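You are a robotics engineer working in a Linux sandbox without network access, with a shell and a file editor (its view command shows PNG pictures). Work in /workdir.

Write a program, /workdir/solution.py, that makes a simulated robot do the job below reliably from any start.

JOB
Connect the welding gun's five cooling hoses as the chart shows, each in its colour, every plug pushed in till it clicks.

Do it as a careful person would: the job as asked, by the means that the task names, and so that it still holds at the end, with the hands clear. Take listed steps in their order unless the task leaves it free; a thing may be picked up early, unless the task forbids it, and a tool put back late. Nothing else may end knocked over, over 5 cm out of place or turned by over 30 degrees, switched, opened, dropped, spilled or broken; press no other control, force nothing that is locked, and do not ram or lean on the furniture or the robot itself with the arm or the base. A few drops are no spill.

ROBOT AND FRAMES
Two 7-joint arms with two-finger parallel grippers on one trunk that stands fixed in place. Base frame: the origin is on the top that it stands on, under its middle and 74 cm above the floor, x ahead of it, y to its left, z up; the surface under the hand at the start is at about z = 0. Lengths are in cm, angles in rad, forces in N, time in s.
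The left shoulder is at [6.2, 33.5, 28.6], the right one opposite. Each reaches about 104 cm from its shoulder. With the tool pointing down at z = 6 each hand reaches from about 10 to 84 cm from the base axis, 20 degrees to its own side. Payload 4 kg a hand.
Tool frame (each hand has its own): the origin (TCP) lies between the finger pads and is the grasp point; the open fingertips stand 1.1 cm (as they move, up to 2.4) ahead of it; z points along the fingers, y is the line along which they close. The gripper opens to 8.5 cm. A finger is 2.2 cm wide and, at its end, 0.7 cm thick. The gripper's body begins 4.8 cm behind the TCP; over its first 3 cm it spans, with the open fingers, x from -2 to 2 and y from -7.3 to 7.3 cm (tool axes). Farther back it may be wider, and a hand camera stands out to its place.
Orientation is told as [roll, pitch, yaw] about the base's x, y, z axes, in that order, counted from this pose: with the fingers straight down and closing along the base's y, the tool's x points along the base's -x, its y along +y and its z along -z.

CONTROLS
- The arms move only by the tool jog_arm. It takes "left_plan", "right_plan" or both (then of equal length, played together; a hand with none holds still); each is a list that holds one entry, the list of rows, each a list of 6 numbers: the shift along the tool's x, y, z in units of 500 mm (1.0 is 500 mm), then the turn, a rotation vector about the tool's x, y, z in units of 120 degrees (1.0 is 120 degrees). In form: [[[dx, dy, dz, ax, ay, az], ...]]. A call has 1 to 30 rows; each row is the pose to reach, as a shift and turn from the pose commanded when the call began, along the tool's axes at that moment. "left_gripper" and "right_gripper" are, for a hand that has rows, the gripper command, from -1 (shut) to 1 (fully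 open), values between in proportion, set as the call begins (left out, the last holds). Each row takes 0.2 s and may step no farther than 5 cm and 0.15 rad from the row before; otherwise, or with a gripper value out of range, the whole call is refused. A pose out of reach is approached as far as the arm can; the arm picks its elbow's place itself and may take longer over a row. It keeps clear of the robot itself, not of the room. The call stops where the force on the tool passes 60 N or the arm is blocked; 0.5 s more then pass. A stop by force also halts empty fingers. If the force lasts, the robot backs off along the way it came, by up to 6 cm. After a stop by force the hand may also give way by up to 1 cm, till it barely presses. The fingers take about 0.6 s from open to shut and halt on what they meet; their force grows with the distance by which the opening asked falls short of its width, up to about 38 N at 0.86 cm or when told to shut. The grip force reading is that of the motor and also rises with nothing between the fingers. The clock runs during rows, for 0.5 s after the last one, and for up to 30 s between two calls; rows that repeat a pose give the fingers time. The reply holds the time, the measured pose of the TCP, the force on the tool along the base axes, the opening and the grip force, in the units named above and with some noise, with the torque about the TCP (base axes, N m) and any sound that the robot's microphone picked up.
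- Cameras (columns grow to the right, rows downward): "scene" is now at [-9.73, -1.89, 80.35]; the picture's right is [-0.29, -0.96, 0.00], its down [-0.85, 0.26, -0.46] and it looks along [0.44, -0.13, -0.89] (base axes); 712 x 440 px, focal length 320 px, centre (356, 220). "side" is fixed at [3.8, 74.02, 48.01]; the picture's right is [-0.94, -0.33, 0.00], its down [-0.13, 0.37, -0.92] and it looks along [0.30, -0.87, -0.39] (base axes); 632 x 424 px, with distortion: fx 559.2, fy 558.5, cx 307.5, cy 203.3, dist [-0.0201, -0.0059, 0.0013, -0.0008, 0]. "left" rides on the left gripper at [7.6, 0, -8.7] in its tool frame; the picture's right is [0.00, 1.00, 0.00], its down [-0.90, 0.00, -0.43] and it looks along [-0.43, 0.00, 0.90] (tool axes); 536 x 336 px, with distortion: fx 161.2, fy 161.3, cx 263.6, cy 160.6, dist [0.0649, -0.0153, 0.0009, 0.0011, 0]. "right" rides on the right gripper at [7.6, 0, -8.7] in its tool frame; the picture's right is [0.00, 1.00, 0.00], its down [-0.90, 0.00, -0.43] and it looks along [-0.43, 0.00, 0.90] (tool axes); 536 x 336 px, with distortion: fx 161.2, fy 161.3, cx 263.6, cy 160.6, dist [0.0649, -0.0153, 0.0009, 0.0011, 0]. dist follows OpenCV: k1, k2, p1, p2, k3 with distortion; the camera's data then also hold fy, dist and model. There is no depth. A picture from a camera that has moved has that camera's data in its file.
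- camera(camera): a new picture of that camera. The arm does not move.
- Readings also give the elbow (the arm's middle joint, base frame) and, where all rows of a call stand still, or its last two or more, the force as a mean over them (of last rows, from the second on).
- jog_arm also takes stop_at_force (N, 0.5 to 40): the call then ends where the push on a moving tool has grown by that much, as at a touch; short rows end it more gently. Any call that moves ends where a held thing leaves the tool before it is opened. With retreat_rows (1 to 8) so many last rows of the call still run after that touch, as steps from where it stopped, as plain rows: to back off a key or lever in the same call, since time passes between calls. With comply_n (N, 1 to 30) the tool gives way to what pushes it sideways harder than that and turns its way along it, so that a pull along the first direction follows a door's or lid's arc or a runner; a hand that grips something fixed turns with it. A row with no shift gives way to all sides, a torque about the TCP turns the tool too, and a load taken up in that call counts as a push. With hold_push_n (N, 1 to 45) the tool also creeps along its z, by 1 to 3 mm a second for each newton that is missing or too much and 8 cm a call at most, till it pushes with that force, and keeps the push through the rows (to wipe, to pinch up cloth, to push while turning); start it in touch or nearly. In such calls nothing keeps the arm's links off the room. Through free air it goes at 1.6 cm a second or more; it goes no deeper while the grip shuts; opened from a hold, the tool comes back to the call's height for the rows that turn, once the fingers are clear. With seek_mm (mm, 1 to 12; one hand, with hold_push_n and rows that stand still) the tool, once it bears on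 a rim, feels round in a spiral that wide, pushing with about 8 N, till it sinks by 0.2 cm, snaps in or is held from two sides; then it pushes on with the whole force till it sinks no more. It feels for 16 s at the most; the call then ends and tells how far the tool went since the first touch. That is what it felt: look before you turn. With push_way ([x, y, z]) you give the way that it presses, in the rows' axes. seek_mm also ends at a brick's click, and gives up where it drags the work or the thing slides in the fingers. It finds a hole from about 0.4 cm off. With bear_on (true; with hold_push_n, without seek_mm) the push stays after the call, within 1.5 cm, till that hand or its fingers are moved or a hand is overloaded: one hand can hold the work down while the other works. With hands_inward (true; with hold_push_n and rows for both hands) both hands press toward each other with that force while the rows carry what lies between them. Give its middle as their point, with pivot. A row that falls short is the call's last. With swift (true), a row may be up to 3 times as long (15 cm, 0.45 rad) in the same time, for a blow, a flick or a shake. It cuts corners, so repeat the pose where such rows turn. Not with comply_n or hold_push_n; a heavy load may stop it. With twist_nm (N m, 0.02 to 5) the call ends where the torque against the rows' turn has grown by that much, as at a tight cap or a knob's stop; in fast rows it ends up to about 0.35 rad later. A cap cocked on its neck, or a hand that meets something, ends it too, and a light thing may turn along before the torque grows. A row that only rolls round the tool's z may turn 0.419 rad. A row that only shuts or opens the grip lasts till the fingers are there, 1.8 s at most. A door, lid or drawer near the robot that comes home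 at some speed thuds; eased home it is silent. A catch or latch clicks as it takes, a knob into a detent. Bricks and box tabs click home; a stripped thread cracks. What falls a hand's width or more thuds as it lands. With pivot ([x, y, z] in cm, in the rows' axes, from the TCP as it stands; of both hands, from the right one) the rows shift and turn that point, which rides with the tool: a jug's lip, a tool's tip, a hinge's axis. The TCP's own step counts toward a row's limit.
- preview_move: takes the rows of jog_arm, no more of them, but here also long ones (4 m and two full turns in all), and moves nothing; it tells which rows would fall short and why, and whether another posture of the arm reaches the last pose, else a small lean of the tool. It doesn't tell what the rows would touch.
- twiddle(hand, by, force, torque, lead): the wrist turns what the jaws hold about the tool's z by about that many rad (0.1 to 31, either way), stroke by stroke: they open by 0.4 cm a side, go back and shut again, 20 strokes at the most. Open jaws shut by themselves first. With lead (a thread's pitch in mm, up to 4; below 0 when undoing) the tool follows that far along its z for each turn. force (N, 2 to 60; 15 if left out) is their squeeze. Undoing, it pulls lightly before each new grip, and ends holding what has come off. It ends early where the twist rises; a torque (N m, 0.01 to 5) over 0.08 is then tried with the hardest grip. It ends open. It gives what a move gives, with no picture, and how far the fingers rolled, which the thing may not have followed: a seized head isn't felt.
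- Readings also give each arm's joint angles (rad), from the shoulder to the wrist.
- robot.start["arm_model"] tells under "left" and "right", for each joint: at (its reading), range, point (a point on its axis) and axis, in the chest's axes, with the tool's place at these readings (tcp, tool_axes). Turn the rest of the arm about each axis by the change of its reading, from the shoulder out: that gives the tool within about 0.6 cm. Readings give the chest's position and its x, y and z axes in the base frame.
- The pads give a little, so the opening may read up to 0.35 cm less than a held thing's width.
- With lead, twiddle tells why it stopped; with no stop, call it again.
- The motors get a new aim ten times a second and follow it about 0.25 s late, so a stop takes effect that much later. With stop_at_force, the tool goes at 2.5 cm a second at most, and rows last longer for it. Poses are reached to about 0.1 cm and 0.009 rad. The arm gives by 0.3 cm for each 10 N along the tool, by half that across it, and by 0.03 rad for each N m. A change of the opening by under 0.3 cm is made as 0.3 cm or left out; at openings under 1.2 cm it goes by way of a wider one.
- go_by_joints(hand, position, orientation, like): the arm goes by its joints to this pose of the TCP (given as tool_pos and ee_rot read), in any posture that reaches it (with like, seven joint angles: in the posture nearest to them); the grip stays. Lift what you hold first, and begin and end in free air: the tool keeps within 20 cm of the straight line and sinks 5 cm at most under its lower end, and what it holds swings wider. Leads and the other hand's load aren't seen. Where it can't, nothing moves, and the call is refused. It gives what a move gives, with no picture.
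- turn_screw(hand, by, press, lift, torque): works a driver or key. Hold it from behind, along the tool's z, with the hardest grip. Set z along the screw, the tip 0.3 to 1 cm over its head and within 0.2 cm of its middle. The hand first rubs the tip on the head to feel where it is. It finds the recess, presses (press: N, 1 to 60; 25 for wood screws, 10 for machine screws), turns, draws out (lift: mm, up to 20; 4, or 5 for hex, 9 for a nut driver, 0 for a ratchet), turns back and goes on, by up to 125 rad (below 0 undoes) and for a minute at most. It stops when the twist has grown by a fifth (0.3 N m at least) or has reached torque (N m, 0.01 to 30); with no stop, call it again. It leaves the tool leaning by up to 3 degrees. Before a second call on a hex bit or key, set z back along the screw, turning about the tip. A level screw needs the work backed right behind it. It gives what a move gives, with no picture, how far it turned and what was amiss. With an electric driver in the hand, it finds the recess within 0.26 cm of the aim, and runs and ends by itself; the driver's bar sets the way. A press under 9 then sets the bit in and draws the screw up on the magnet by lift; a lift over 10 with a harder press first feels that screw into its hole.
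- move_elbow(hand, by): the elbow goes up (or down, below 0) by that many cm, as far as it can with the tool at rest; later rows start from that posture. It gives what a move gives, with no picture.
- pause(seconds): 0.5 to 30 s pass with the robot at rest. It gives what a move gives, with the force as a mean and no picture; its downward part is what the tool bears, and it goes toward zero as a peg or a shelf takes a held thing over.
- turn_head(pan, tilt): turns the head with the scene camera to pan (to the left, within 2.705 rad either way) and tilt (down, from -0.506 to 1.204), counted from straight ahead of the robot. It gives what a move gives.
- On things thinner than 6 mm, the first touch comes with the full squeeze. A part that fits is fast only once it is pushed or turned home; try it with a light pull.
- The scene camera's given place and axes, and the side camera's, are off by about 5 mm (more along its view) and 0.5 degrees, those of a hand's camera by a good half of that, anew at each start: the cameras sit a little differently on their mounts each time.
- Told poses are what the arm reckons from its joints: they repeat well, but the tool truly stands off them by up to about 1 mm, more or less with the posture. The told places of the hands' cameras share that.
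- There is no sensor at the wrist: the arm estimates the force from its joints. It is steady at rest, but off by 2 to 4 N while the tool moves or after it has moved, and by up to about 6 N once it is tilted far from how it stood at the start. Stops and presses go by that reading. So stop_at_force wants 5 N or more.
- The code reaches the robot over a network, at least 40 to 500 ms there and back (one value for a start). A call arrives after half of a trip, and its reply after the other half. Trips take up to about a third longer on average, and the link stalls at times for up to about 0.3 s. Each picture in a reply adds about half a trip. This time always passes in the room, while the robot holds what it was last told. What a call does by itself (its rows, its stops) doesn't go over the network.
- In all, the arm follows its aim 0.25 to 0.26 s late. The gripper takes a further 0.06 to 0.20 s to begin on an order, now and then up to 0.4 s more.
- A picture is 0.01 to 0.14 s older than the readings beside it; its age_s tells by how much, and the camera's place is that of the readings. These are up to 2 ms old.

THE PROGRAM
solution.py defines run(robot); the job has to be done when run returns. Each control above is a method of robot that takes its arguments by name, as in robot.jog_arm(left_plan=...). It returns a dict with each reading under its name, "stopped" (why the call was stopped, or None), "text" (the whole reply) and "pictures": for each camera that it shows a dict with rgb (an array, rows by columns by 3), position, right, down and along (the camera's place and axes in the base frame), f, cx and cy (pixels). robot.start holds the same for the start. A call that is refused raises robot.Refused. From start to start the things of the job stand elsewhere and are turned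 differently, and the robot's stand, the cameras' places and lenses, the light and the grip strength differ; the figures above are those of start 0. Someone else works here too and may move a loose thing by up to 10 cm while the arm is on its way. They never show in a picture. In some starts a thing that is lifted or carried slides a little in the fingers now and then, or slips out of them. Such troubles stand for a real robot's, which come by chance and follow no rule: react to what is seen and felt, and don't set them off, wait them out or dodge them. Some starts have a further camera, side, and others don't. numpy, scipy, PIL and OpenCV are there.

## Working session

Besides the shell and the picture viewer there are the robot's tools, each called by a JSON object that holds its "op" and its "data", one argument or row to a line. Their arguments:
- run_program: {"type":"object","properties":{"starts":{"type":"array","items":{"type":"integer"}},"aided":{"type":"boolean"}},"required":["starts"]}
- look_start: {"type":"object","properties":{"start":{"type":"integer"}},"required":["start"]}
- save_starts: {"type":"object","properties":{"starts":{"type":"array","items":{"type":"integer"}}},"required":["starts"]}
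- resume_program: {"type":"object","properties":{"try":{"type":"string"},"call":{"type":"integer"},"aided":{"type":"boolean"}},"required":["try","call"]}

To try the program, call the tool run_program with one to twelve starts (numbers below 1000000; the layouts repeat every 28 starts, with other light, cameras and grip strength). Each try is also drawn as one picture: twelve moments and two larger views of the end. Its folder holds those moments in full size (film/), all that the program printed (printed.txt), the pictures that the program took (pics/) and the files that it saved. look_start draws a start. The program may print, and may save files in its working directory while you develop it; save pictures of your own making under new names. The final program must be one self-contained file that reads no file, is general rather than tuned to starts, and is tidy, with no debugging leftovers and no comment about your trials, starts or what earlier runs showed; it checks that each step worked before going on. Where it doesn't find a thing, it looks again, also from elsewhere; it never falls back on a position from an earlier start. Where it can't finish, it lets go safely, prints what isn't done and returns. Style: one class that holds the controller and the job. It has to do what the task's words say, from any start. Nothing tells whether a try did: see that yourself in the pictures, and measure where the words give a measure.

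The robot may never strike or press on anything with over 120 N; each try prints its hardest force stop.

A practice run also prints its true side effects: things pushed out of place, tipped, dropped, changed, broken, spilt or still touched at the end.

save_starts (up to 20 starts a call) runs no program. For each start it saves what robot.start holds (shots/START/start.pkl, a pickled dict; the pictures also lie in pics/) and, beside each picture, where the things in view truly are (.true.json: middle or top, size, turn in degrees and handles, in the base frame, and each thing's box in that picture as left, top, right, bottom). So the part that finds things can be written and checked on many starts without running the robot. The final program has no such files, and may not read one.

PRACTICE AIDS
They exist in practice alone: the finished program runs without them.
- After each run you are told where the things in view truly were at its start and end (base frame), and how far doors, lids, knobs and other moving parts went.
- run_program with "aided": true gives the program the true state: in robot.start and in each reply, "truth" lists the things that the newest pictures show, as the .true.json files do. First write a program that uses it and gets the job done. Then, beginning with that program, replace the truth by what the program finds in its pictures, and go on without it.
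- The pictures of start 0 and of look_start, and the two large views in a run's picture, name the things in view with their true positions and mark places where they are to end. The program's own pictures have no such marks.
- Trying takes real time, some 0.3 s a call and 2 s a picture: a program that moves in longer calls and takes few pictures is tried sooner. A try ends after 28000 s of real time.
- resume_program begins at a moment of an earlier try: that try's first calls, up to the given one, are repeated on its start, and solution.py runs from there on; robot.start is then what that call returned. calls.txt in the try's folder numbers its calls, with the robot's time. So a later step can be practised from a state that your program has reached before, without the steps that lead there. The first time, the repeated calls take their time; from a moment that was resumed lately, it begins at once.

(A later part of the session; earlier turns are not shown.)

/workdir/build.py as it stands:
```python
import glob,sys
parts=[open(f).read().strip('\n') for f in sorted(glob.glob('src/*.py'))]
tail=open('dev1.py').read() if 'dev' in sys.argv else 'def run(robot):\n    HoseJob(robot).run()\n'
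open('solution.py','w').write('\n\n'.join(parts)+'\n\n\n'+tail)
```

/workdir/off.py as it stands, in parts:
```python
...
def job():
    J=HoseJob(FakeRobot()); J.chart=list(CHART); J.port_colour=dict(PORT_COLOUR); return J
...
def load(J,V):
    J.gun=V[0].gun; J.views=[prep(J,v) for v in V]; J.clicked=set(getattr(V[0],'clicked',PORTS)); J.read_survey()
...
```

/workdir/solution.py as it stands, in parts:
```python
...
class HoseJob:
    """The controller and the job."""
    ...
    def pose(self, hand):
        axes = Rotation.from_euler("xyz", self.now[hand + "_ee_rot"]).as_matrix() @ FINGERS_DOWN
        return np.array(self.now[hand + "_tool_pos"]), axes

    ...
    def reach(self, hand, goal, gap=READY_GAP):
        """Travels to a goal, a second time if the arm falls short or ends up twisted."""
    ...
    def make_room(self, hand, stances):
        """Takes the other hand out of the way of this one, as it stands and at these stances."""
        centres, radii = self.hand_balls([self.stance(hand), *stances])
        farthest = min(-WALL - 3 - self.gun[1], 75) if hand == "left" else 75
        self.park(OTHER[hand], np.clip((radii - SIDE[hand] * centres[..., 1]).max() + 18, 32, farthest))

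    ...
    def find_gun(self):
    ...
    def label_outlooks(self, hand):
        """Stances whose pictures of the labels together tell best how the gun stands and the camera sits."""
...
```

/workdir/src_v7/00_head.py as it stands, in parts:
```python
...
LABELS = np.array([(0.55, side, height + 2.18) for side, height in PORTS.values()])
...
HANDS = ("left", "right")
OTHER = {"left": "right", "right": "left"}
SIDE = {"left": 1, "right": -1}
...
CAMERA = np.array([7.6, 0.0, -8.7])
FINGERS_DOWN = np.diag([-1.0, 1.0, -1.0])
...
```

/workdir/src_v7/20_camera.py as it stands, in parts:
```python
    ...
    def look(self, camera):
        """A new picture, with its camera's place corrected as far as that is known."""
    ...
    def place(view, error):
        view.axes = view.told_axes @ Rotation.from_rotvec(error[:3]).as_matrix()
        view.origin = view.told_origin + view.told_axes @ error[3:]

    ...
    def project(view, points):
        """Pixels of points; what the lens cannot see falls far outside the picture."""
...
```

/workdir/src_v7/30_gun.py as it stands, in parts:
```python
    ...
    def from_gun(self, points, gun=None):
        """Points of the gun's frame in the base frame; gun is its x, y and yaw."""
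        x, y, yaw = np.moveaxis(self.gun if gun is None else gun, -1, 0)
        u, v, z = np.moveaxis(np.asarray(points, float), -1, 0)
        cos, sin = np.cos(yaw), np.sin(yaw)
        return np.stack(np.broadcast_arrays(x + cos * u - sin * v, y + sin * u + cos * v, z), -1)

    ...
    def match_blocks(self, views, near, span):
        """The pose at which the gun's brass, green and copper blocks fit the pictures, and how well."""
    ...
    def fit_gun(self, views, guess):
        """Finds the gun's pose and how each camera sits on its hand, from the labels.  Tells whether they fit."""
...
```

{"op": "run_program", "data": {
  "starts": [122,115,140]
}}

```text
start 122: the program ran to its end; ended at 1390 s after 827 calls; force stops 0; side effects: none; picture: runs/025_start122/film.png
truly, at the start (base frame, cm): blue cooling hose middle [19.1, -13.0, 0.4]; blue hose plug middle [18.5, 10.9, 0.8], turned -175.0 degrees; blue hose plug middle [20.1, -36.9, 0.8], turned 1.0 degrees; blue cooling hose middle [25.8, -14.1, 0.4]; blue hose plug middle [24.9, 9.8, 0.8], turned -179.0 degrees; blue hose plug middle [27.7, -37.9, 0.8], turned 7.0 degrees; yellow cooling hose middle [37.1, -11.6, 0.5]; yellow hose plug middle [36.8, 5.8, 0.8], turned 169.0 degrees; yellow hose plug middle [36.7, -29.0, 0.8], turned 172.0 degrees; red cooling hose middle [14.8, -15.7, 0.4]; red hose plug middle [10.8, 13.4, 0.8], turned 8.0 degrees; red hose plug middle [18.2, -45.0, 0.8], turned 8.0 degrees; red cooling hose middle [31.9, -10.9, 0.4]; red hose plug middle [30.7, 18.4, 0.8], turned 5.0 degrees; red hose plug middle [32.0, -40.3, 0.8], turned 2.0 degrees
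truly, at the end (base frame, cm): blue cooling hose middle [25.2, -5.4, 3.0]; blue hose plug middle [37.5, -0.1, 4.5], turned 100.0 degrees; blue hose plug middle [37.5, -10.5, 6.0], turned 89.0 degrees; blue cooling hose middle [26.5, -17.6, 2.4]; blue hose plug middle [37.5, -4.4, 4.5], turned -107.0 degrees; blue hose plug middle [37.5, -30.8, 3.6], turned 89.0 degrees; yellow cooling hose middle [28.0, -18.8, 7.3]; yellow hose plug middle [37.5, -15.4, 6.0], turned 89.0 degrees; yellow hose plug middle [37.5, -21.5, 9.2], turned 91.0 degrees; red cooling hose middle [24.7, -8.8, 4.5]; red hose plug middle [37.5, 8.5, 4.5], turned 96.0 degrees; red hose plug middle [37.5, -25.8, 9.2], turned 90.0 degrees; red cooling hose middle [25.9, -15.4, 1.8]; red hose plug middle [37.5, 4.2, 4.5], turned 131.0 degrees; red hose plug middle [37.5, -35.1, 3.6], turned -72.0 degrees; wiper caddy middle [31.5, 34.0, 3.0], turned -90.0 degrees
Port G: the plug has slid too far in the fingers.
Port H: the fingers do not hold what they should.
All five hoses are connected and have clicked.

start 115: the program ran to its end; ended at 1095 s after 596 calls; force stops 0; side effects: none; picture: runs/025_start115/film.png
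truly, at the start (base frame, cm): blue cooling hose middle [25.6, -15.6, 0.4]; blue hose plug middle [28.6, 8.1, 0.8], turned 172.0 degrees; blue hose plug middle [23.6, -39.4, 0.8], turned -3.0 degrees; blue cooling hose middle [36.9, -0.6, 0.4]; blue hose plug middle [38.6, 23.3, 0.8], turned 174.0 degrees; blue hose plug middle [36.3, -24.5, 0.8], turned 1.0 degrees; yellow cooling hose middle [42.8, -4.3, 0.5]; yellow hose plug middle [43.3, 13.1, 0.8], turned 167.0 degrees; yellow hose plug middle [41.8, -21.7, 0.8], turned 169.0 degrees; red cooling hose middle [22.3, -1.0, 0.4]; red hose plug middle [20.7, 28.3, 0.8], turned 6.0 degrees; red hose plug middle [22.9, -30.4, 0.8], turned 3.0 degrees; red cooling hose middle [34.2, -7.0, 0.4]; red hose plug middle [32.2, 22.4, 0.8], turned 7.0 degrees; red hose plug middle [35.3, -36.4, 0.8], turned 4.0 degrees; wiper caddy middle [41.5, 44.0, 3.0], turned -90.0 degrees
truly, at the end (base frame, cm): blue cooling hose middle [35.2, 4.6, 3.1]; blue hose plug middle [47.5, 9.9, 4.5], turned -161.0 degrees; blue hose plug middle [47.5, -0.5, 6.0], turned 89.0 degrees; blue cooling hose middle [36.5, -7.6, 2.5]; blue hose plug middle [47.5, 5.6, 4.5], turned -102.0 degrees; blue hose plug middle [47.5, -20.8, 3.6], turned 89.0 degrees; yellow cooling hose middle [38.0, -8.4, 6.8]; yellow hose plug middle [47.5, -5.5, 6.0], turned 90.0 degrees; yellow hose plug middle [47.5, -11.5, 9.2], turned -89.0 degrees; red cooling hose middle [34.7, 1.1, 4.4]; red hose plug middle [47.5, 18.5, 4.5], turned 90.0 degrees; red hose plug middle [47.5, -15.8, 9.2], turned 36.0 degrees; red cooling hose middle [35.9, -5.4, 1.9]; red hose plug middle [47.5, 14.2, 4.5], turned -170.0 degrees; red hose plug middle [47.5, -25.1, 3.6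], turned 89.0 degrees; wiper caddy middle [41.5, 44.0, 3.0], turned -90.0 degrees
Port E: the plug has slid too far in the fingers.
All five hoses are connected and have clicked.

start 140: the program ran to its end; ended at 220 s after 76 calls; force stops 0; side effects: none; picture: runs/025_start140/film.png
truly, at the start (base frame, cm): blue cooling hose middle [26.1, -4.2, 0.4]; blue hose plug middle [27.2, 19.6, 0.8], turned 176.0 degrees; blue hose plug middle [26.2, -28.1, 0.8], turned 2.0 degrees; blue cooling hose middle [39.5, -11.6, 0.4]; blue hose plug middle [44.0, 11.8, 0.8], turned 170.0 degrees; blue hose plug middle [36.2, -35.3, 0.8], turned -9.0 degrees; yellow cooling hose middle [43.4, -12.9, 0.6]; yellow hose plug middle [40.9, 4.3, 0.9], turned 25.0 degrees; yellow hose plug middle [45.2, -30.2, 0.8], turned -174.0 degrees; red cooling hose middle [20.1, -9.1, 0.4]; red hose plug middle [14.7, 19.9, 0.8], turned 14.0 degrees; red hose plug middle [24.5, -38.1, 0.8], turned 11.0 degrees; red cooling hose middle [32.9, -6.3, 0.4]; red hose plug middle [32.4, 23.1, 0.8], turned 4.0 degrees; red hose plug middle [32.5, -35.7, 0.8], turned 1.0 degrees; wiper caddy middle [41.5, 39.0, 3.0], turned -90.0 degrees
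truly, at the end (base frame, cm): blue cooling hose middle [26.1, -4.2, 0.4]; blue hose plug middle [27.2, 19.6, 0.8], turned 176.0 degrees; blue hose plug middle [26.2, -28.1, 0.8], turned 2.0 degrees; blue cooling hose middle [39.5, -11.6, 0.4]; blue hose plug middle [44.0, 11.8, 0.8], turned 170.0 degrees; blue hose plug middle [36.2, -35.3, 0.8], turned -9.0 degrees; yellow cooling hose middle [43.4, -12.9, 0.6]; yellow hose plug middle [40.9, 4.3, 0.9], turned 25.0 degrees; yellow hose plug middle [45.2, -30.2, 0.8], turned -174.0 degrees; red cooling hose middle [20.1, -9.1, 0.4]; red hose plug middle [14.7, 19.9, 0.8], turned 14.0 degrees; red hose plug middle [24.5, -38.1, 0.8], turned 11.0 degrees; red cooling hose middle [32.9, -6.3, 0.4]; red hose plug middle [32.4, 23.1, 0.8], turned 4.0 degrees; red hose plug middle [32.5, -35.7, 0.8], turned 1.0 degrees; wiper caddy middle [41.5, 39.0, 3.0], turned -90.0 degrees
Stopped: the gun's ports could not be measured.
Not done: all five hoses
```

```bash
cd /workdir; ls runs/025_start140 runs/025_start140/pics | head -100; cut -c1-110 runs/025_start140/calls.txt | head -12; cat lv.py
```

```text
runs/025_start140:
calls.txt
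film
film.png
pics
printed.txt
solution.py

runs/025_start140/pics:
000_left.json
000_left.png
000_right.json
000_right.png
000_scene.json
000_scene.png
000_side.json
000_side.png
001_scene.json
001_scene.png
013_left.json
013_left.png
015_left.json
015_left.png
018_left.json
018_left.png
020_left.json
020_left.png
023_left.json
023_left.png
027_right.json
027_right.png
029_right.json
029_right.png
032_right.json
032_right.png
034_right.json
034_right.png
037_right.json
037_right.png
041_left.json
041_left.png
044_left.json
044_left.png
046_left.json
046_left.png
049_left.json
049_left.png
051_left.json
051_left.png
055_right.json
055_right.png
058_right.json
058_right.png
060_right.json
060_right.png
063_right.json
063_right.png
065_right.json
065_right.png
069_left.json
069_left.png
071_left.json
071_left.png
074_left.json
074_left.png
076_left.json
076_left.png
078_left.json
078_left.png
082_right.json
082_right.png
084_right.json
084_right.png
087_right.json
087_right.png
089_right.json
089_right.png
095_right.json
095_right.png
1 0.2 s camera
2 5.7 s jog_arm
3 10.5 s jog_arm
4 15.1 s jog_arm
5 17.1 s jog_arm
6 23.5 s go_by_joints
7 25.6 s jog_arm
8 29.8 s jog_arm
9 30.1 s camera
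10 33.2 s jog_arm
11 33.5 s camera
12 36.9 s jog_arm
import pickle, glob, cv2, numpy as np
from types import SimpleNamespace
def lv(f):
    d=pickle.load(open(f,'rb')); d['rgb']=cv2.imdecode(d['rgb'],1).astype(np.float32); v=SimpleNamespace(**d); v.file=f
    v.things=(v.truth['things'] if isinstance(v.truth,dict) else v.truth) if v.truth else []
    return v
def views(run): return [lv(f) for f in sorted(glob.glob(f'runs/{run}/view*.pkl'))]
def save(v,f,scale=1,flip=True):
    im=v.rgb[...,::-1].astype(np.uint8)
    if flip and v.camera in('left','right'): pass
    cv2.imwrite(f,cv2.resize(im,None,fx=scale,fy=scale,interpolation=cv2.INTER_CUBIC))
```

View /workdir/runs/025_start140/film.png

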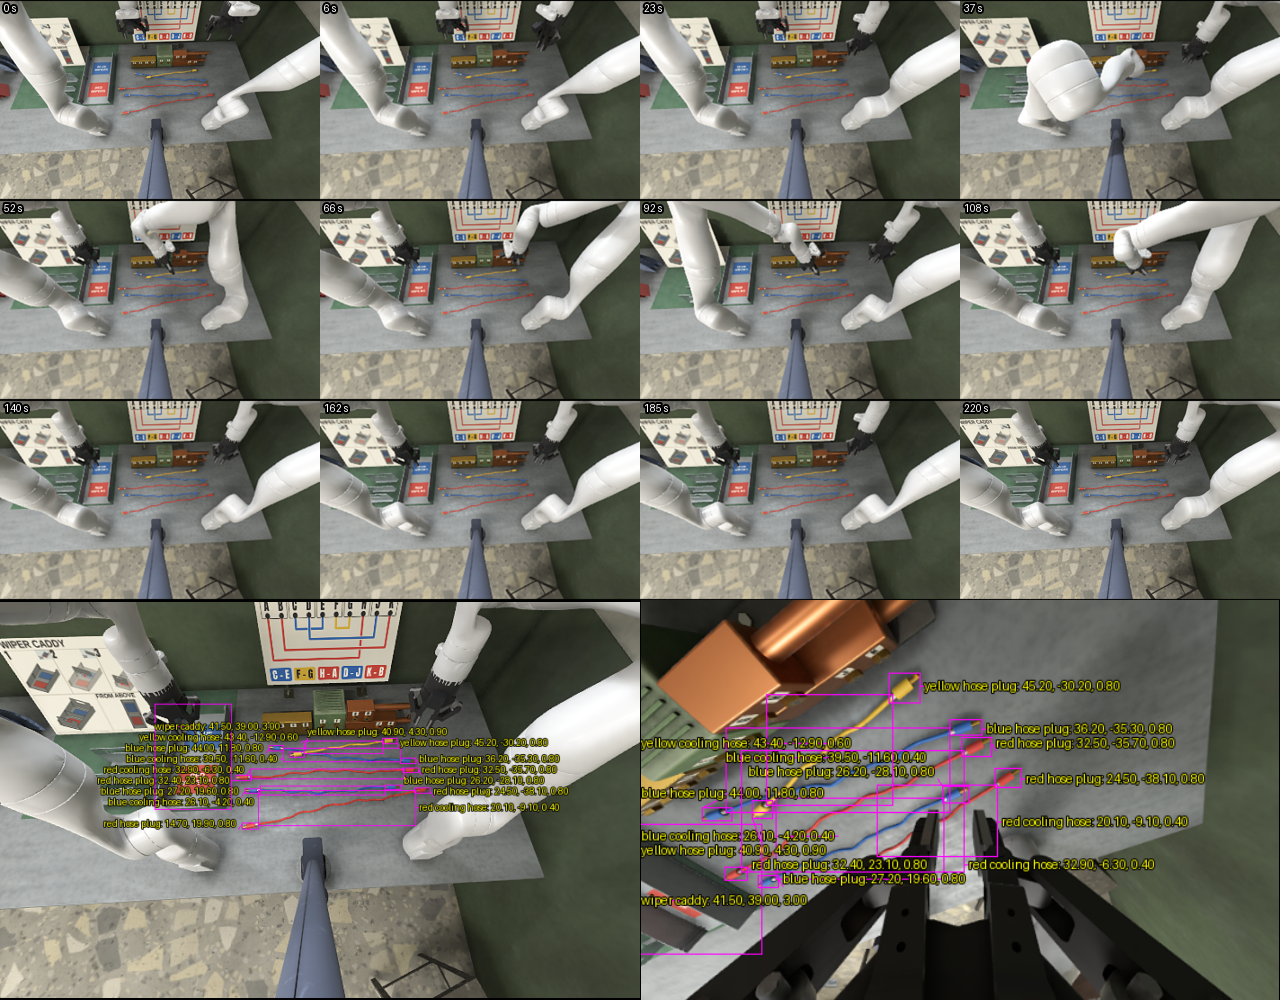

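```bash
cd /workdir && cat runs/025_start140/pics/013_left.json; echo; cat > pics.py <<'E'
from off import *
import json
def pic(J,f):
    d=json.load(open(f[:-4]+'.json')); cam=f[:-4].split('_')[-1]
    d['rgb']=cv2.imread(f)[...,::-1].copy()
    if cam in HANDS:
        A=np.array([d[k] for k in('right','down','along')]).T
        s,c=0.43,0.9; n=np.hypot(s,c); s/=n; c/=n
        tool=A@np.array([[0,1,0],[-c,0,-s],[-s,0,c]]); u,_,vt=np.linalg.svd(tool); tool=u@vt
        J.now[cam+'_tool_pos']=np.array(d['position'])-tool@CAMERA; J.now[cam+'_ee_rot']=Rotation.from_matrix(tool@FINGERS_DOWN).as_euler('xyz'); J.now[cam+'_finger_gap']=2.4
        J.now[OTHER[cam]+'_tool_pos']=[0,-SIDE[cam]*200,0]
    J.robot=SimpleNamespace(camera=lambda camera:{'pictures':{camera:d}}); v=J.look(cam); v.file=f; return v
def load_pics(J,run): return [pic(J,f) for f in sorted(glob.glob(f'runs/{run}/pics/*.png')) if '/000_' not in f]
E
cat > t_g.py <<'E'
from pics import *
J=job(); V=load_pics(J,sys.argv[1])
rough,sc=J.match_blocks(V[:1], (50, 10, 0), (24, 42, 0.3)); print(rough,sc)
for n in(10,20,30):
    views=V[1:1+n]
    for v in views: J.place(v,np.zeros(6))
    J.gun=rough; nearer=J.match_blocks(views, rough, (4.5, 3, 0.05)); print(nearer)
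    for g in (nearer[0],np.array([48.5,13.5,0])):
        ok=J.fit_gun(views,g); print(ok,J.gun*[1,1,100],[len(v.labels) for v in views],J.mount['left']*[100,100,100,1,1,1],J.mount['right']*[100,100,100,1,1,1])
I=[]
for v in V[1:13]:
    im=cv2.resize(v.rgb[...,::-1].astype(np.uint8),None,fx=1,fy=1)
    for p in J.project(v,J.from_gun(LABELS)): cv2.circle(im,tuple(np.int32(p+.5)),1,(0,0,255),-1)
    I.append(im)
cv2.imwrite('v/a.png',np.vstack([np.hstack(I[k:k+3]) for k in range(0,12,3)]))
E
python t_g.py 025_start140
```

```text
{"position": [38.55, 6.52, 23.19], "right": [-0.9804, 0.1463, 0.1316], "down": [0.1885, 0.8908, 0.4134], "along": [-0.0567, 0.4302, -0.901], "f": 161.2, "cx": 263.6, "cy": 160.6, "fy": 161.3, "dist": [0.0649, -0.0153, 0.0009, 0.0011, 0], "model": "radial", "age_s": 0.086}
[49.5  14.75 -0.  ] 0.9482909
(array([48.75, 13.5 , -0.  ]), np.float32(0.55499136))
False [48.6  13.49  0.1 ] [3, 6, 10, 10, 3, 3, 8, 10, 5, 3] [ 0.44 -0.25 -0.36  0.22  0.22 -0.13] [-0.17  0.77  0.04 -0.18  0.03 -0.32]
False [48.6  13.49  0.1 ] [3, 6, 10, 10, 3, 3, 8, 10, 5, 3] [ 0.45 -0.24 -0.35  0.21  0.22 -0.13] [-0.17  0.77  0.03 -0.18  0.03 -0.32]
(array([48.75, 13.5 , -0.  ]), np.float32(0.530367))
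False [48.57 13.48  0.11] [3, 6, 10, 10, 3, 3, 8, 10, 5, 3, 5, 5, 10, 5, 4, 4, 9, 7, 4, 4] [ 0.57 -0.15 -0.28  0.19  0.25 -0.1 ] [-0.21  0.83  0.13 -0.18  0.03 -0.3 ]
False [48.57 13.48  0.11] [3, 6, 10, 10, 3, 3, 8, 10, 5, 3, 5, 5, 10, 5, 4, 4, 9, 7, 4, 4] [ 0.56 -0.15 -0.28  0.19  0.25 -0.1 ] [-0.2   0.83  0.13 -0.18  0.03 -0.3 ]
(array([48.75, 13.5 , -0.  ]), np.float32(0.53278804))
False [48.56 13.5   0.09] [3, 6, 10, 10, 3, 3, 8, 10, 5, 3, 5, 5, 10, 5, 4, 4, 9, 7, 4, 4, 9, 10, 7, 5, 4, 7, 4, 10, 5, 4] [ 0.65 -0.29 -0.46  0.22  0.29 -0.13] [ 0.14  0.64 -0.04 -0.15  0.09 -0.3 ]
False [48.56 13.5   0.09] [3, 6, 10, 10, 3, 3, 8, 10, 5, 3, 5, 5, 10, 5, 4, 4, 9, 7, 4, 4, 9, 10, 7, 5, 4, 7, 4, 10, 5, 4] [ 0.65 -0.29 -0.46  0.22  0.29 -0.13] [ 0.14  0.64 -0.04 -0.15  0.09 -0.3 ]
```

View /workdir/v/a.png

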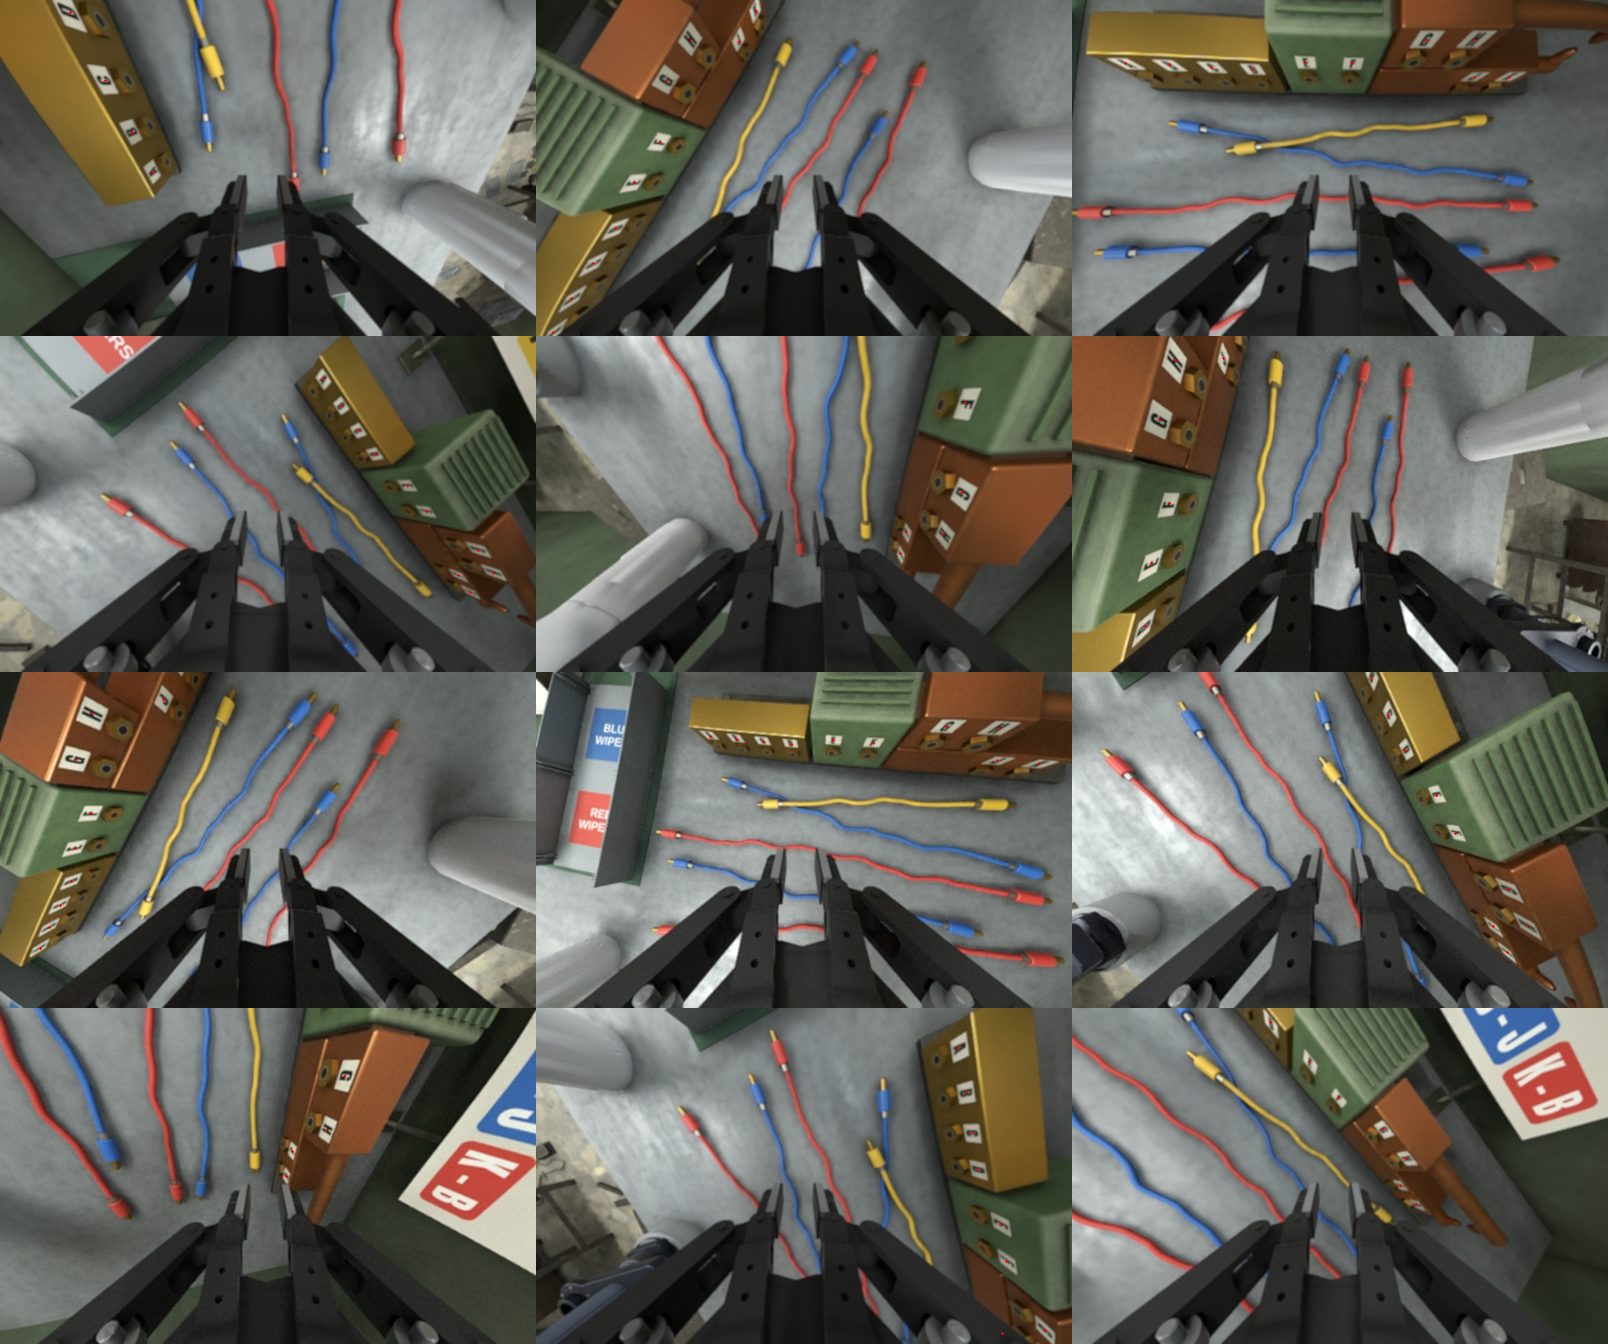

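```bash
cd /workdir && cat > t_g2.py <<'E'
from pics import *
for run in sys.argv[1:]:
  J=job(); V=load_pics(J,run)
  rough,sc=J.match_blocks(V[:1], (50, 10, 0), (24, 42, 0.3)); views=[v for v in V if v.camera in HANDS][:30 if '140' in run else 10]
  J.gun=rough; nearer=J.match_blocks(views, rough, (4.5, 3, 0.05))[0]; ok=J.fit_gun(views,nearer); print(run,ok,J.gun)
  for v in views:
    e=np.array([J.project(v,J.from_gun(LABELS))[n]-p for n,p in v.labels.items()])
    print(v.file[-14:],len(e),'mean',e.mean(0),'rms %.2f'%np.sqrt((e**2).sum(1).mean()),np.linalg.norm(e,axis=1).round(1),json.load(open(v.file[:-4]+'.json'))['age_s'])
E
python t_g2.py 025_start140 025_start115
```

```text
025_start140 False [48.56 13.5   0.  ]
s/013_left.png 3 mean [1.06 0.56] rms 1.27 [0.6 1.3 1.7] 0.086
s/015_left.png 6 mean [0.67 0.42] rms 1.03 [0.1 0.5 0.7 1.  1.4 1.7] 0.091
s/018_left.png 10 mean [-0.51 -0.03] rms 0.89 [1.7 1.3 0.8 0.5 0.2 0.3 0.2 0.7 0.9 0.9] 0.095
s/020_left.png 10 mean [0.3  0.19] rms 0.62 [0.9 0.7 0.6 0.5 0.4 0.5 0.6 0.7 0.6 0.7] 0.114
s/023_left.png 3 mean [-0.89 -1.34] rms 1.64 [1.8 1.7 1.5] 0.109
/027_right.png 3 mean [ 0.33 -1.36] rms 1.45 [1.6 1.4 1.4] 0.098
/029_right.png 8 mean [ 0.2  -0.03] rms 0.77 [1.  0.9 0.7 0.5 0.4 0.9 1.  0.6] 0.094
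/032_right.png 10 mean [0.33 0.66] rms 0.98 [1.7 1.4 1.2 1.1 0.9 0.8 0.4 0.2 0.1 0.5] 0.102
/034_right.png 5 mean [-0.35  0.76] rms 0.99 [1.5 1.2 0.9 0.5 0.2] 0.109
/037_right.png 3 mean [-0.5   0.76] rms 0.98 [1.3 0.9 0.6] 0.094
s/041_left.png 5 mean [ 0.03 -0.19] rms 0.55 [0.9 0.5 0.1 0.1 0.6] 0.105
s/044_left.png 5 mean [-0.33 -0.38] rms 0.58 [0.9 0.5 0.5 0.4 0.3] 0.102
s/046_left.png 10 mean [-0.56 -0.04] rms 0.87 [1.3 1.  0.6 0.4 0.2 0.4 0.5 0.9 1.1 1.2] 0.099
s/049_left.png 5 mean [ 1.36 -0.05] rms 1.52 [1.1 1.3 1.5 1.8 1.8] 0.095
s/051_left.png 4 mean [0.41 1.21] rms 1.31 [1.  1.1 1.3 1.7] 0.108
/055_right.png 4 mean [-0.57 -0.99] rms 1.26 [0.8 0.8 1.3 1.8] 0.087
/058_right.png 9 mean [ 0.56 -0.12] rms 0.72 [1.1 1.  0.8 0.8 0.7 0.6 0.4 0.2 0.2] 0.083
/060_right.png 7 mean [0.68 1.06] rms 1.47 [2.3 1.8 1.5 1.3 1.3 0.9 0.5] 0.088
/063_right.png 4 mean [0.22 0.02] rms 0.36 [0.1 0.1 0.3 0.6] 0.093
/065_right.png 4 mean [0.23 0.61] rms 0.68 [0.8 0.6 0.6 0.7] 0.089
s/069_left.png 9 mean [ 0.24 -0.5 ] rms 0.80 [1.5 1.1 0.9 0.7 0.5 0.6 0.5 0.1 0.1] 0.102
s/071_left.png 10 mean [ 0.1  -1.01] rms 1.12 [1.2 1.3 1.1 1.1 1.  1.  1.5 1.4 0.7 0.4] 0.089
s/074_left.png 7 mean [-0.6   0.18] rms 0.74 [1.3 1.  0.8 0.6 0.4 0.2 0.2] 0.096
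s/076_left.png 5 mean [0.15 0.61] rms 0.91 [0.5 0.5 0.5 1.1 1.4] 0.103
s/078_left.png 4 mean [-0.05  0.53] rms 0.56 [0.5 0.7 0.5 0.6] 0.111
/082_right.png 7 mean [-0.49 -0.24] rms 0.82 [0.5 0.2 0.  1.2 1.2 0.8 0.9] 0.082
/084_right.png 4 mean [-0.53 -0.38] rms 0.68 [0.5 0.8 0.5 0.7] 0.104
/087_right.png 10 mean [-0.29 -0.36] rms 0.66 [0.7 0.5 0.4 0.3 0.3 0.4 0.9 1.  0.8 0.9] 0.095
/089_right.png 5 mean [ 1.08 -0.23] rms 1.36 [0.4 0.6 0.8 1.8 2.2] 0.088
/095_right.png 4 mean [-0.22  0.18] rms 0.43 [0.8 0.3 0.2 0.2] 0.09
025_start115 True [48.5  18.52 -0.  ]
s/008_left.png 3 mean [ 0.08 -0.04] rms 0.12 [0.2 0.1 0. ] 0.028
s/011_left.png 6 mean [-0.1  0.1] rms 0.29 [0.5 0.3 0.1 0.3 0.3 0.1] 0.048
s/013_left.png 10 mean [ 0.1  -0.07] rms 0.22 [0.2 0.3 0.1 0.1 0.2 0.3 0.4 0.3 0.1 0.1] 0.038
s/016_left.png 10 mean [ 0.11 -0.01] rms 0.16 [0.2 0.2 0.2 0.2 0.1 0.1 0.1 0.1 0.1 0.1] 0.018
s/018_left.png 4 mean [-0.33  0.14] rms 0.39 [0.5 0.4 0.4 0.2] 0.032
/022_right.png 3 mean [-0.   -0.05] rms 0.16 [0.1 0.2 0.2] 0.04
/025_right.png 10 mean [-0.05  0.09] rms 0.28 [0.1 0.2 0.1 0.1 0.2 0.2 0.6 0.5 0.2 0.2] 0.049
/027_right.png 9 mean [ 0.01 -0.03] rms 0.13 [0.2 0.1 0.1 0.1 0.1 0.  0.1 0.1 0.2] 0.039
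/030_right.png 9 mean [-0.02  0.06] rms 0.15 [0.2 0.1 0.1 0.1 0.1 0.1 0.2 0.2 0.2] 0.04
/032_right.png 3 mean [ 0.18 -0.27] rms 0.38 [0.5 0.3 0.2] 0.043
```

```bash
cd /workdir && cat > t_g3.py <<'E'
from pics import *
for run in sys.argv[1:]:
  J=job(); V=load_pics(J,run)
  rough,sc=J.match_blocks(V[:1], (50, 10, 0), (24, 42, 0.3)); views=[v for v in V if v.camera in HANDS][:30 if '140' in run else 10]
  J.gun=rough; nearer=J.match_blocks(views, rough, (4.5, 3, 0.05))[0]; ok=J.fit_gun(views,nearer); print(run,ok,J.gun)
  s0=np.r_[J.gun,J.mount['left'],J.mount['right'],np.zeros(10)]
  for v in views: v.f0,v.c0,v.d0=v.focal.copy(),v.centre.copy(),v.dist.copy()
  def res(s,mask):
    J.gun=s[:3]; E=[]
    for v in views:
        k=HANDS.index(v.camera); J.place(v,s[3+6*k:9+6*k]); q=s[15+5*k:20+5*k]*mask
        v.focal=v.f0*(1+q[0]); v.centre=v.c0+q[1:3]; v.dist=v.d0+[q[3],q[4],0,0,0]
        p=J.project(v,J.from_gun(LABELS)); E+=[p[n]-x for n,x in v.labels.items()]
    return np.ravel(E)
  for mask in ([0,0,0,0,0],[1,0,0,0,0],[1,1,1,0,0],[1,0,0,1,0],[1,1,1,1,1]):
    r=least_squares(lambda s:np.r_[res(s,mask),1e-2*(s-s0)],s0); e=res(r.x,mask)
    print(mask,'rms %.3f'%np.sqrt(2*(e**2).mean()),r.x[:3]*[1,1,100],r.x[15:]*([100,1,1,100,100]*2),r.x[3:15]*([100,100,100,1,1,1]*2))
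E
python t_g3.py 025_start140 025_start115 025_start122
```

```text
025_start140 False [48.56 13.5   0.  ]
[0, 0, 0, 0, 0] rms 0.937 [48.56 13.5   0.08] [0. 0. 0. 0. 0. 0. 0. 0. 0. 0.] [ 0.59 -0.36 -0.48  0.25  0.27 -0.12 -0.06  0.74 -0.02 -0.17  0.05 -0.32]
[1, 0, 0, 0, 0] rms 0.899 [48.56 13.51  0.08] [-0.94  0.    0.    0.    0.    0.7   0.    0.    0.    0.  ] [ 0.66 -0.41 -0.5   0.26  0.28  0.04 -0.    0.69 -0.03 -0.16  0.06 -0.43]
[1, 1, 1, 0, 0] rms 0.873 [48.55 13.5   0.08] [-1.21  0.64 -1.34  0.    0.    0.54 -0.58 -0.83  0.    0.  ] [ 0.81 -0.39 -0.48  0.32  0.17  0.1   0.07  0.68 -0.02 -0.22 -0.01 -0.39]
[1, 0, 0, 1, 0] rms 0.893 [48.55 13.5   0.08] [-0.83 -0.    0.   -0.12 -0.    0.94 -0.    0.   -0.24  0.  ] [ 0.69 -0.42 -0.48  0.26  0.28  0.05  0.05  0.67 -0.04 -0.16  0.07 -0.41]
[1, 1, 1, 1, 1] rms 0.862 [48.54 13.5   0.06] [-1.31  0.64 -1.47  0.44 -0.24  0.94 -0.57 -0.82 -0.72  0.21] [ 0.86 -0.41 -0.46  0.33  0.17  0.1   0.13  0.67 -0.02 -0.21  0.   -0.36]
025_start115 True [48.5  18.52 -0.  ]
[0, 0, 0, 0, 0] rms 0.229 [48.5  18.52 -0.03] [0. 0. 0. 0. 0. 0. 0. 0. 0. 0.] [-0.05  0.27 -0.02 -0.24  0.23 -0.08 -0.16 -0.02 -0.59 -0.06 -0.03  0.37]
[1, 0, 0, 0, 0] rms 0.217 [48.49 18.52 -0.02] [-0.13  0.    0.    0.    0.    0.24  0.    0.    0.    0.  ] [-0.05  0.25 -0.04 -0.23  0.23 -0.06 -0.15 -0.05 -0.61 -0.05 -0.03  0.33]
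[1, 1, 1, 0, 0] rms 0.200 [48.5  18.52 -0.03] [ 0.03 -0.69 -0.2  -0.   -0.    0.11 -0.14 -0.37  0.    0.  ] [-0.02  0.22 -0.02 -0.29  0.22 -0.08 -0.08 -0.04 -0.58 -0.06 -0.05  0.36]
[1, 0, 0, 1, 0] rms 0.207 [48.5  18.52 -0.02] [-0.25 -0.    0.    0.09 -0.    0.07  0.    0.    0.15  0.  ] [-0.08  0.24 -0.05 -0.23  0.23 -0.06 -0.21 -0.02 -0.61 -0.06 -0.04  0.32]
[1, 1, 1, 1, 1] rms 0.194 [48.5  18.52 -0.03] [-0.02 -0.61 -0.2  -0.07  0.05 -0.04 -0.09 -0.25  0.25 -0.06] [-0.04  0.22 -0.03 -0.28  0.22 -0.08 -0.15 -0.02 -0.58 -0.07 -0.06  0.34]
025_start122 True [38.55  8.5  -0.  ]
[0, 0, 0, 0, 0] rms 0.284 [38.55  8.5  -0.12] [0. 0. 0. 0. 0. 0. 0. 0. 0. 0.] [ 0.14 -0.83  0.17 -0.13  0.13  0.07  0.01  0.46  0.15 -0.13  0.13 -0.3 ]
[1, 0, 0, 0, 0] rms 0.271 [38.55  8.5  -0.11] [0.26 0.   0.   0.   0.   0.44 0.   0.   0.   0.  ] [ 0.12 -0.83  0.17 -0.13  0.13  0.04  0.04  0.4   0.12 -0.11  0.13 -0.36]
[1, 1, 1, 0, 0] rms 0.250 [38.55  8.5  -0.11] [ 0.35 -0.93  0.    0.    0.    0.41 -0.1   0.02  0.    0.  ] [ 0.12 -0.83  0.19 -0.22  0.13  0.03  0.05  0.39  0.14 -0.12  0.14 -0.35]
[1, 0, 0, 1, 0] rms 0.270 [38.55  8.5  -0.11] [ 0.29 -0.   -0.    0.11 -0.    0.42  0.    0.    0.03  0.  ] [ 0.1  -0.85  0.17 -0.12  0.13  0.02  0.03  0.4   0.13 -0.11  0.13 -0.36]
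[1, 1, 1, 1, 1] rms 0.247 [38.55  8.49 -0.12] [ 0.61 -0.88  0.11 -0.26  0.24  0.38 -0.09  0.01  0.11 -0.03] [ 0.07 -0.84  0.2  -0.21  0.13 -0.02  0.05  0.4   0.15 -0.12  0.14 -0.36]
```

```bash
cd /workdir && cat > exp.py <<'E'

def run(robot):
    np.set_printoptions(precision=3,suppress=True,linewidth=200)
    J=HoseJob(robot); J.find_gun(); A=[];B=[]
    for hand in HANDS:
        S=J.label_outlooks(hand); J.make_room(hand,S)
        for s in S:
            J.reach(hand,s); t0=J.now['time_s']; p0,a0=J.pose(hand); a=J.look(hand); A.append(a)
            out=[]
            for k in range(3):
                r=robot.pause(seconds=0.5); J.now=r; p,ax=J.pose(hand); out.append('%.2f: %.3f %.4f'%(r['time_s']-t0,np.linalg.norm(p-p0),Rotation.from_matrix(ax@a0.T).magnitude()))
                if k==0: b=J.look(hand); B.append(b)
            print(hand,out,'cam moved %.3f'%np.linalg.norm(a.told_origin-b.told_origin))
    rough=J.gun
    for V in (A,B):
        J.gun=rough; g=J.match_blocks(V,rough,(4.5,3,0.05))[0]; ok=J.fit_gun(V,g)
        print(ok,J.gun,np.array([np.sqrt(np.mean([((J.project(v,J.from_gun(LABELS))[n]-p)**2).sum() for n,p in v.labels.items()])) for v in V]))
E
python build.py; python - <<'E'
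s=open('/workdir/solution.py').read(); s=s[:s.index('def run(robot):')]+open('/workdir/exp.py').read(); open('/workdir/solution.py','w').write(s)
E
```

```text
(no output)
```

{"op": "run_program", "data": {
  "starts": [140,115],
  "aided": true
}}

```text
start 140: the program ran to its end; ended at 136 s after 73 calls; force stops 0; side effects: none; picture: runs/026_start140/film.png
truly, at the start (base frame, cm): blue cooling hose middle [26.1, -4.2, 0.4]; blue hose plug middle [27.2, 19.6, 0.8], turned 176.0 degrees; blue hose plug middle [26.2, -28.1, 0.8], turned 2.0 degrees; blue cooling hose middle [39.5, -11.6, 0.4]; blue hose plug middle [44.0, 11.8, 0.8], turned 170.0 degrees; blue hose plug middle [36.2, -35.3, 0.8], turned -9.0 degrees; yellow cooling hose middle [43.4, -12.9, 0.6]; yellow hose plug middle [40.9, 4.3, 0.9], turned 25.0 degrees; yellow hose plug middle [45.2, -30.2, 0.8], turned -174.0 degrees; red cooling hose middle [20.1, -9.1, 0.4]; red hose plug middle [14.7, 19.9, 0.8], turned 14.0 degrees; red hose plug middle [24.5, -38.1, 0.8], turned 11.0 degrees; red cooling hose middle [32.9, -6.3, 0.4]; red hose plug middle [32.4, 23.1, 0.8], turned 4.0 degrees; red hose plug middle [32.5, -35.7, 0.8], turned 1.0 degrees; wiper caddy middle [41.5, 39.0, 3.0], turned -90.0 degrees
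truly, at the end (base frame, cm): blue cooling hose middle [26.1, -4.2, 0.4]; blue hose plug middle [27.2, 19.6, 0.8], turned 176.0 degrees; blue hose plug middle [26.2, -28.1, 0.8], turned 2.0 degrees; blue cooling hose middle [39.5, -11.6, 0.4]; blue hose plug middle [44.0, 11.8, 0.8], turned 170.0 degrees; blue hose plug middle [36.2, -35.3, 0.8], turned -9.0 degrees; yellow cooling hose middle [43.4, -12.9, 0.6]; yellow hose plug middle [40.9, 4.3, 0.9], turned 25.0 degrees; yellow hose plug middle [45.2, -30.2, 0.8], turned -174.0 degrees; red cooling hose middle [20.1, -9.1, 0.4]; red hose plug middle [14.7, 19.9, 0.8], turned 14.0 degrees; red hose plug middle [24.5, -38.1, 0.8], turned 11.0 degrees; red cooling hose middle [32.9, -6.3, 0.4]; red hose plug middle [32.4, 23.1, 0.8], turned 4.0 degrees; red hose plug middle [32.5, -35.7, 0.8], turned 1.0 degrees; wiper caddy middle [41.5, 39.0, 3.0], turned -90.0 degrees
left ['1.80: 0.073 0.0026', '3.50: 0.073 0.0026', '4.80: 0.073 0.0026'] cam moved 0.024
left ['1.70: 0.051 0.0029', '3.40: 0.051 0.0029', '4.70: 0.051 0.0029'] cam moved 0.024
left ['1.70: 0.088 0.0020', '3.40: 0.088 0.0020', '4.70: 0.088 0.0020'] cam moved 0.022
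left ['1.70: 0.051 0.0028', '3.40: 0.051 0.0028', '4.70: 0.051 0.0028'] cam moved 0.046
left ['1.80: 0.041 0.0020', '3.50: 0.041 0.0020', '4.80: 0.041 0.0020'] cam moved 0.024
right ['1.70: 0.068 0.0000', '3.40: 0.068 0.0000', '4.70: 0.068 0.0000'] cam moved 0.017
right ['1.70: 0.024 0.0000', '3.40: 0.024 0.0000', '4.70: 0.024 0.0000'] cam moved 0.022
right ['1.70: 0.059 0.0043', '3.40: 0.059 0.0043', '4.70: 0.059 0.0043'] cam moved 0.022
right ['1.70: 0.037 0.0038', '3.40: 0.037 0.0038', '4.70: 0.037 0.0038'] cam moved 0.017
right ['1.70: 0.010 0.0000', '3.40: 0.010 0.0000', '4.70: 0.010 0.0000'] cam moved 0.033
False [48.584 13.48   0.001] [0.783 0.573 0.608 0.705 0.723 0.798 1.717 0.773 1.322 0.9  ]
False [48.571 13.483  0.001] [0.896 0.646 0.525 0.746 0.62  0.728 1.728 0.82  1.275 0.858]

start 115: the program ran to its end; ended at 116 s after 70 calls; force stops 0; side effects: none; picture: runs/026_start115/film.png
truly, at the start (base frame, cm): blue cooling hose middle [25.6, -15.6, 0.4]; blue hose plug middle [28.6, 8.1, 0.8], turned 172.0 degrees; blue hose plug middle [23.6, -39.4, 0.8], turned -3.0 degrees; blue cooling hose middle [36.9, -0.6, 0.4]; blue hose plug middle [38.6, 23.3, 0.8], turned 174.0 degrees; blue hose plug middle [36.3, -24.5, 0.8], turned 1.0 degrees; yellow cooling hose middle [42.8, -4.3, 0.5]; yellow hose plug middle [43.3, 13.1, 0.8], turned 167.0 degrees; yellow hose plug middle [41.8, -21.7, 0.8], turned 169.0 degrees; red cooling hose middle [22.3, -1.0, 0.4]; red hose plug middle [20.7, 28.3, 0.8], turned 6.0 degrees; red hose plug middle [22.9, -30.4, 0.8], turned 3.0 degrees; red cooling hose middle [34.2, -7.0, 0.4]; red hose plug middle [32.2, 22.4, 0.8], turned 7.0 degrees; red hose plug middle [35.3, -36.4,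 0.8], turned 4.0 degrees; wiper caddy middle [41.5, 44.0, 3.0], turned -90.0 degrees
truly, at the end (base frame, cm): blue cooling hose middle [25.6, -15.6, 0.4]; blue hose plug middle [28.6, 8.1, 0.8], turned 172.0 degrees; blue hose plug middle [23.6, -39.4, 0.8], turned -3.0 degrees; blue cooling hose middle [36.9, -0.6, 0.4]; blue hose plug middle [38.6, 23.3, 0.8], turned 174.0 degrees; blue hose plug middle [36.3, -24.5, 0.8], turned 1.0 degrees; yellow cooling hose middle [42.8, -4.3, 0.5]; yellow hose plug middle [43.3, 13.1, 0.8], turned 167.0 degrees; yellow hose plug middle [41.8, -21.7, 0.8], turned 169.0 degrees; red cooling hose middle [22.3, -1.0, 0.4]; red hose plug middle [20.7, 28.3, 0.8], turned 6.0 degrees; red hose plug middle [22.9, -30.4, 0.8], turned 3.0 degrees; red cooling hose middle [34.2, -7.0, 0.4]; red hose plug middle [32.2, 22.4, 0.8], turned 7.0 degrees; red hose plug middle [35.3, -36.4, 0.8], turned 4.0 degrees; wiper caddy middle [41.5, 44.0, 3.0], turned -90.0 degrees
left ['1.50: 0.081 0.0034', '2.90: 0.071 0.0034', '4.10: 0.071 0.0034'] cam moved 0.032
left ['1.40: 0.042 0.0020', '2.80: 0.042 0.0020', '4.00: 0.042 0.0020'] cam moved 0.017
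left ['1.50: 0.042 0.0010', '2.90: 0.042 0.0010', '4.10: 0.042 0.0010'] cam moved 0.030
left ['1.40: 0.028 0.0020', '2.90: 0.030 0.0022', '4.00: 0.028 0.0022'] cam moved 0.022
left ['1.50: 0.044 0.0026', '2.90: 0.037 0.0026', '4.00: 0.037 0.0026'] cam moved 0.022
right ['1.40: 0.022 0.0000', '2.80: 0.024 0.0000', '4.00: 0.022 0.0000'] cam moved 0.022
right ['1.40: 0.017 0.0000', '2.90: 0.017 0.0000', '4.00: 0.017 0.0000'] cam moved 0.017
right ['1.40: 0.010 0.0022', '2.80: 0.010 0.0022', '4.00: 0.010 0.0022'] cam moved 0.046
right ['1.40: 0.110 0.0019', '2.80: 0.108 0.0019', '4.00: 0.108 0.0019'] cam moved 0.033
right ['1.40: 0.014 0.0020', '2.80: 0.014 0.0020', '4.00: 0.014 0.0020'] cam moved 0.010
True [48.485 18.52  -0.   ] [0.253 0.586 0.169 0.219 0.225 0.214 0.267 0.56  0.297 0.114]
True [48.494 18.516 -0.   ] [0.232 0.781 0.099 0.236 0.243 0.137 0.374 0.612 0.269 0.11 ]
```

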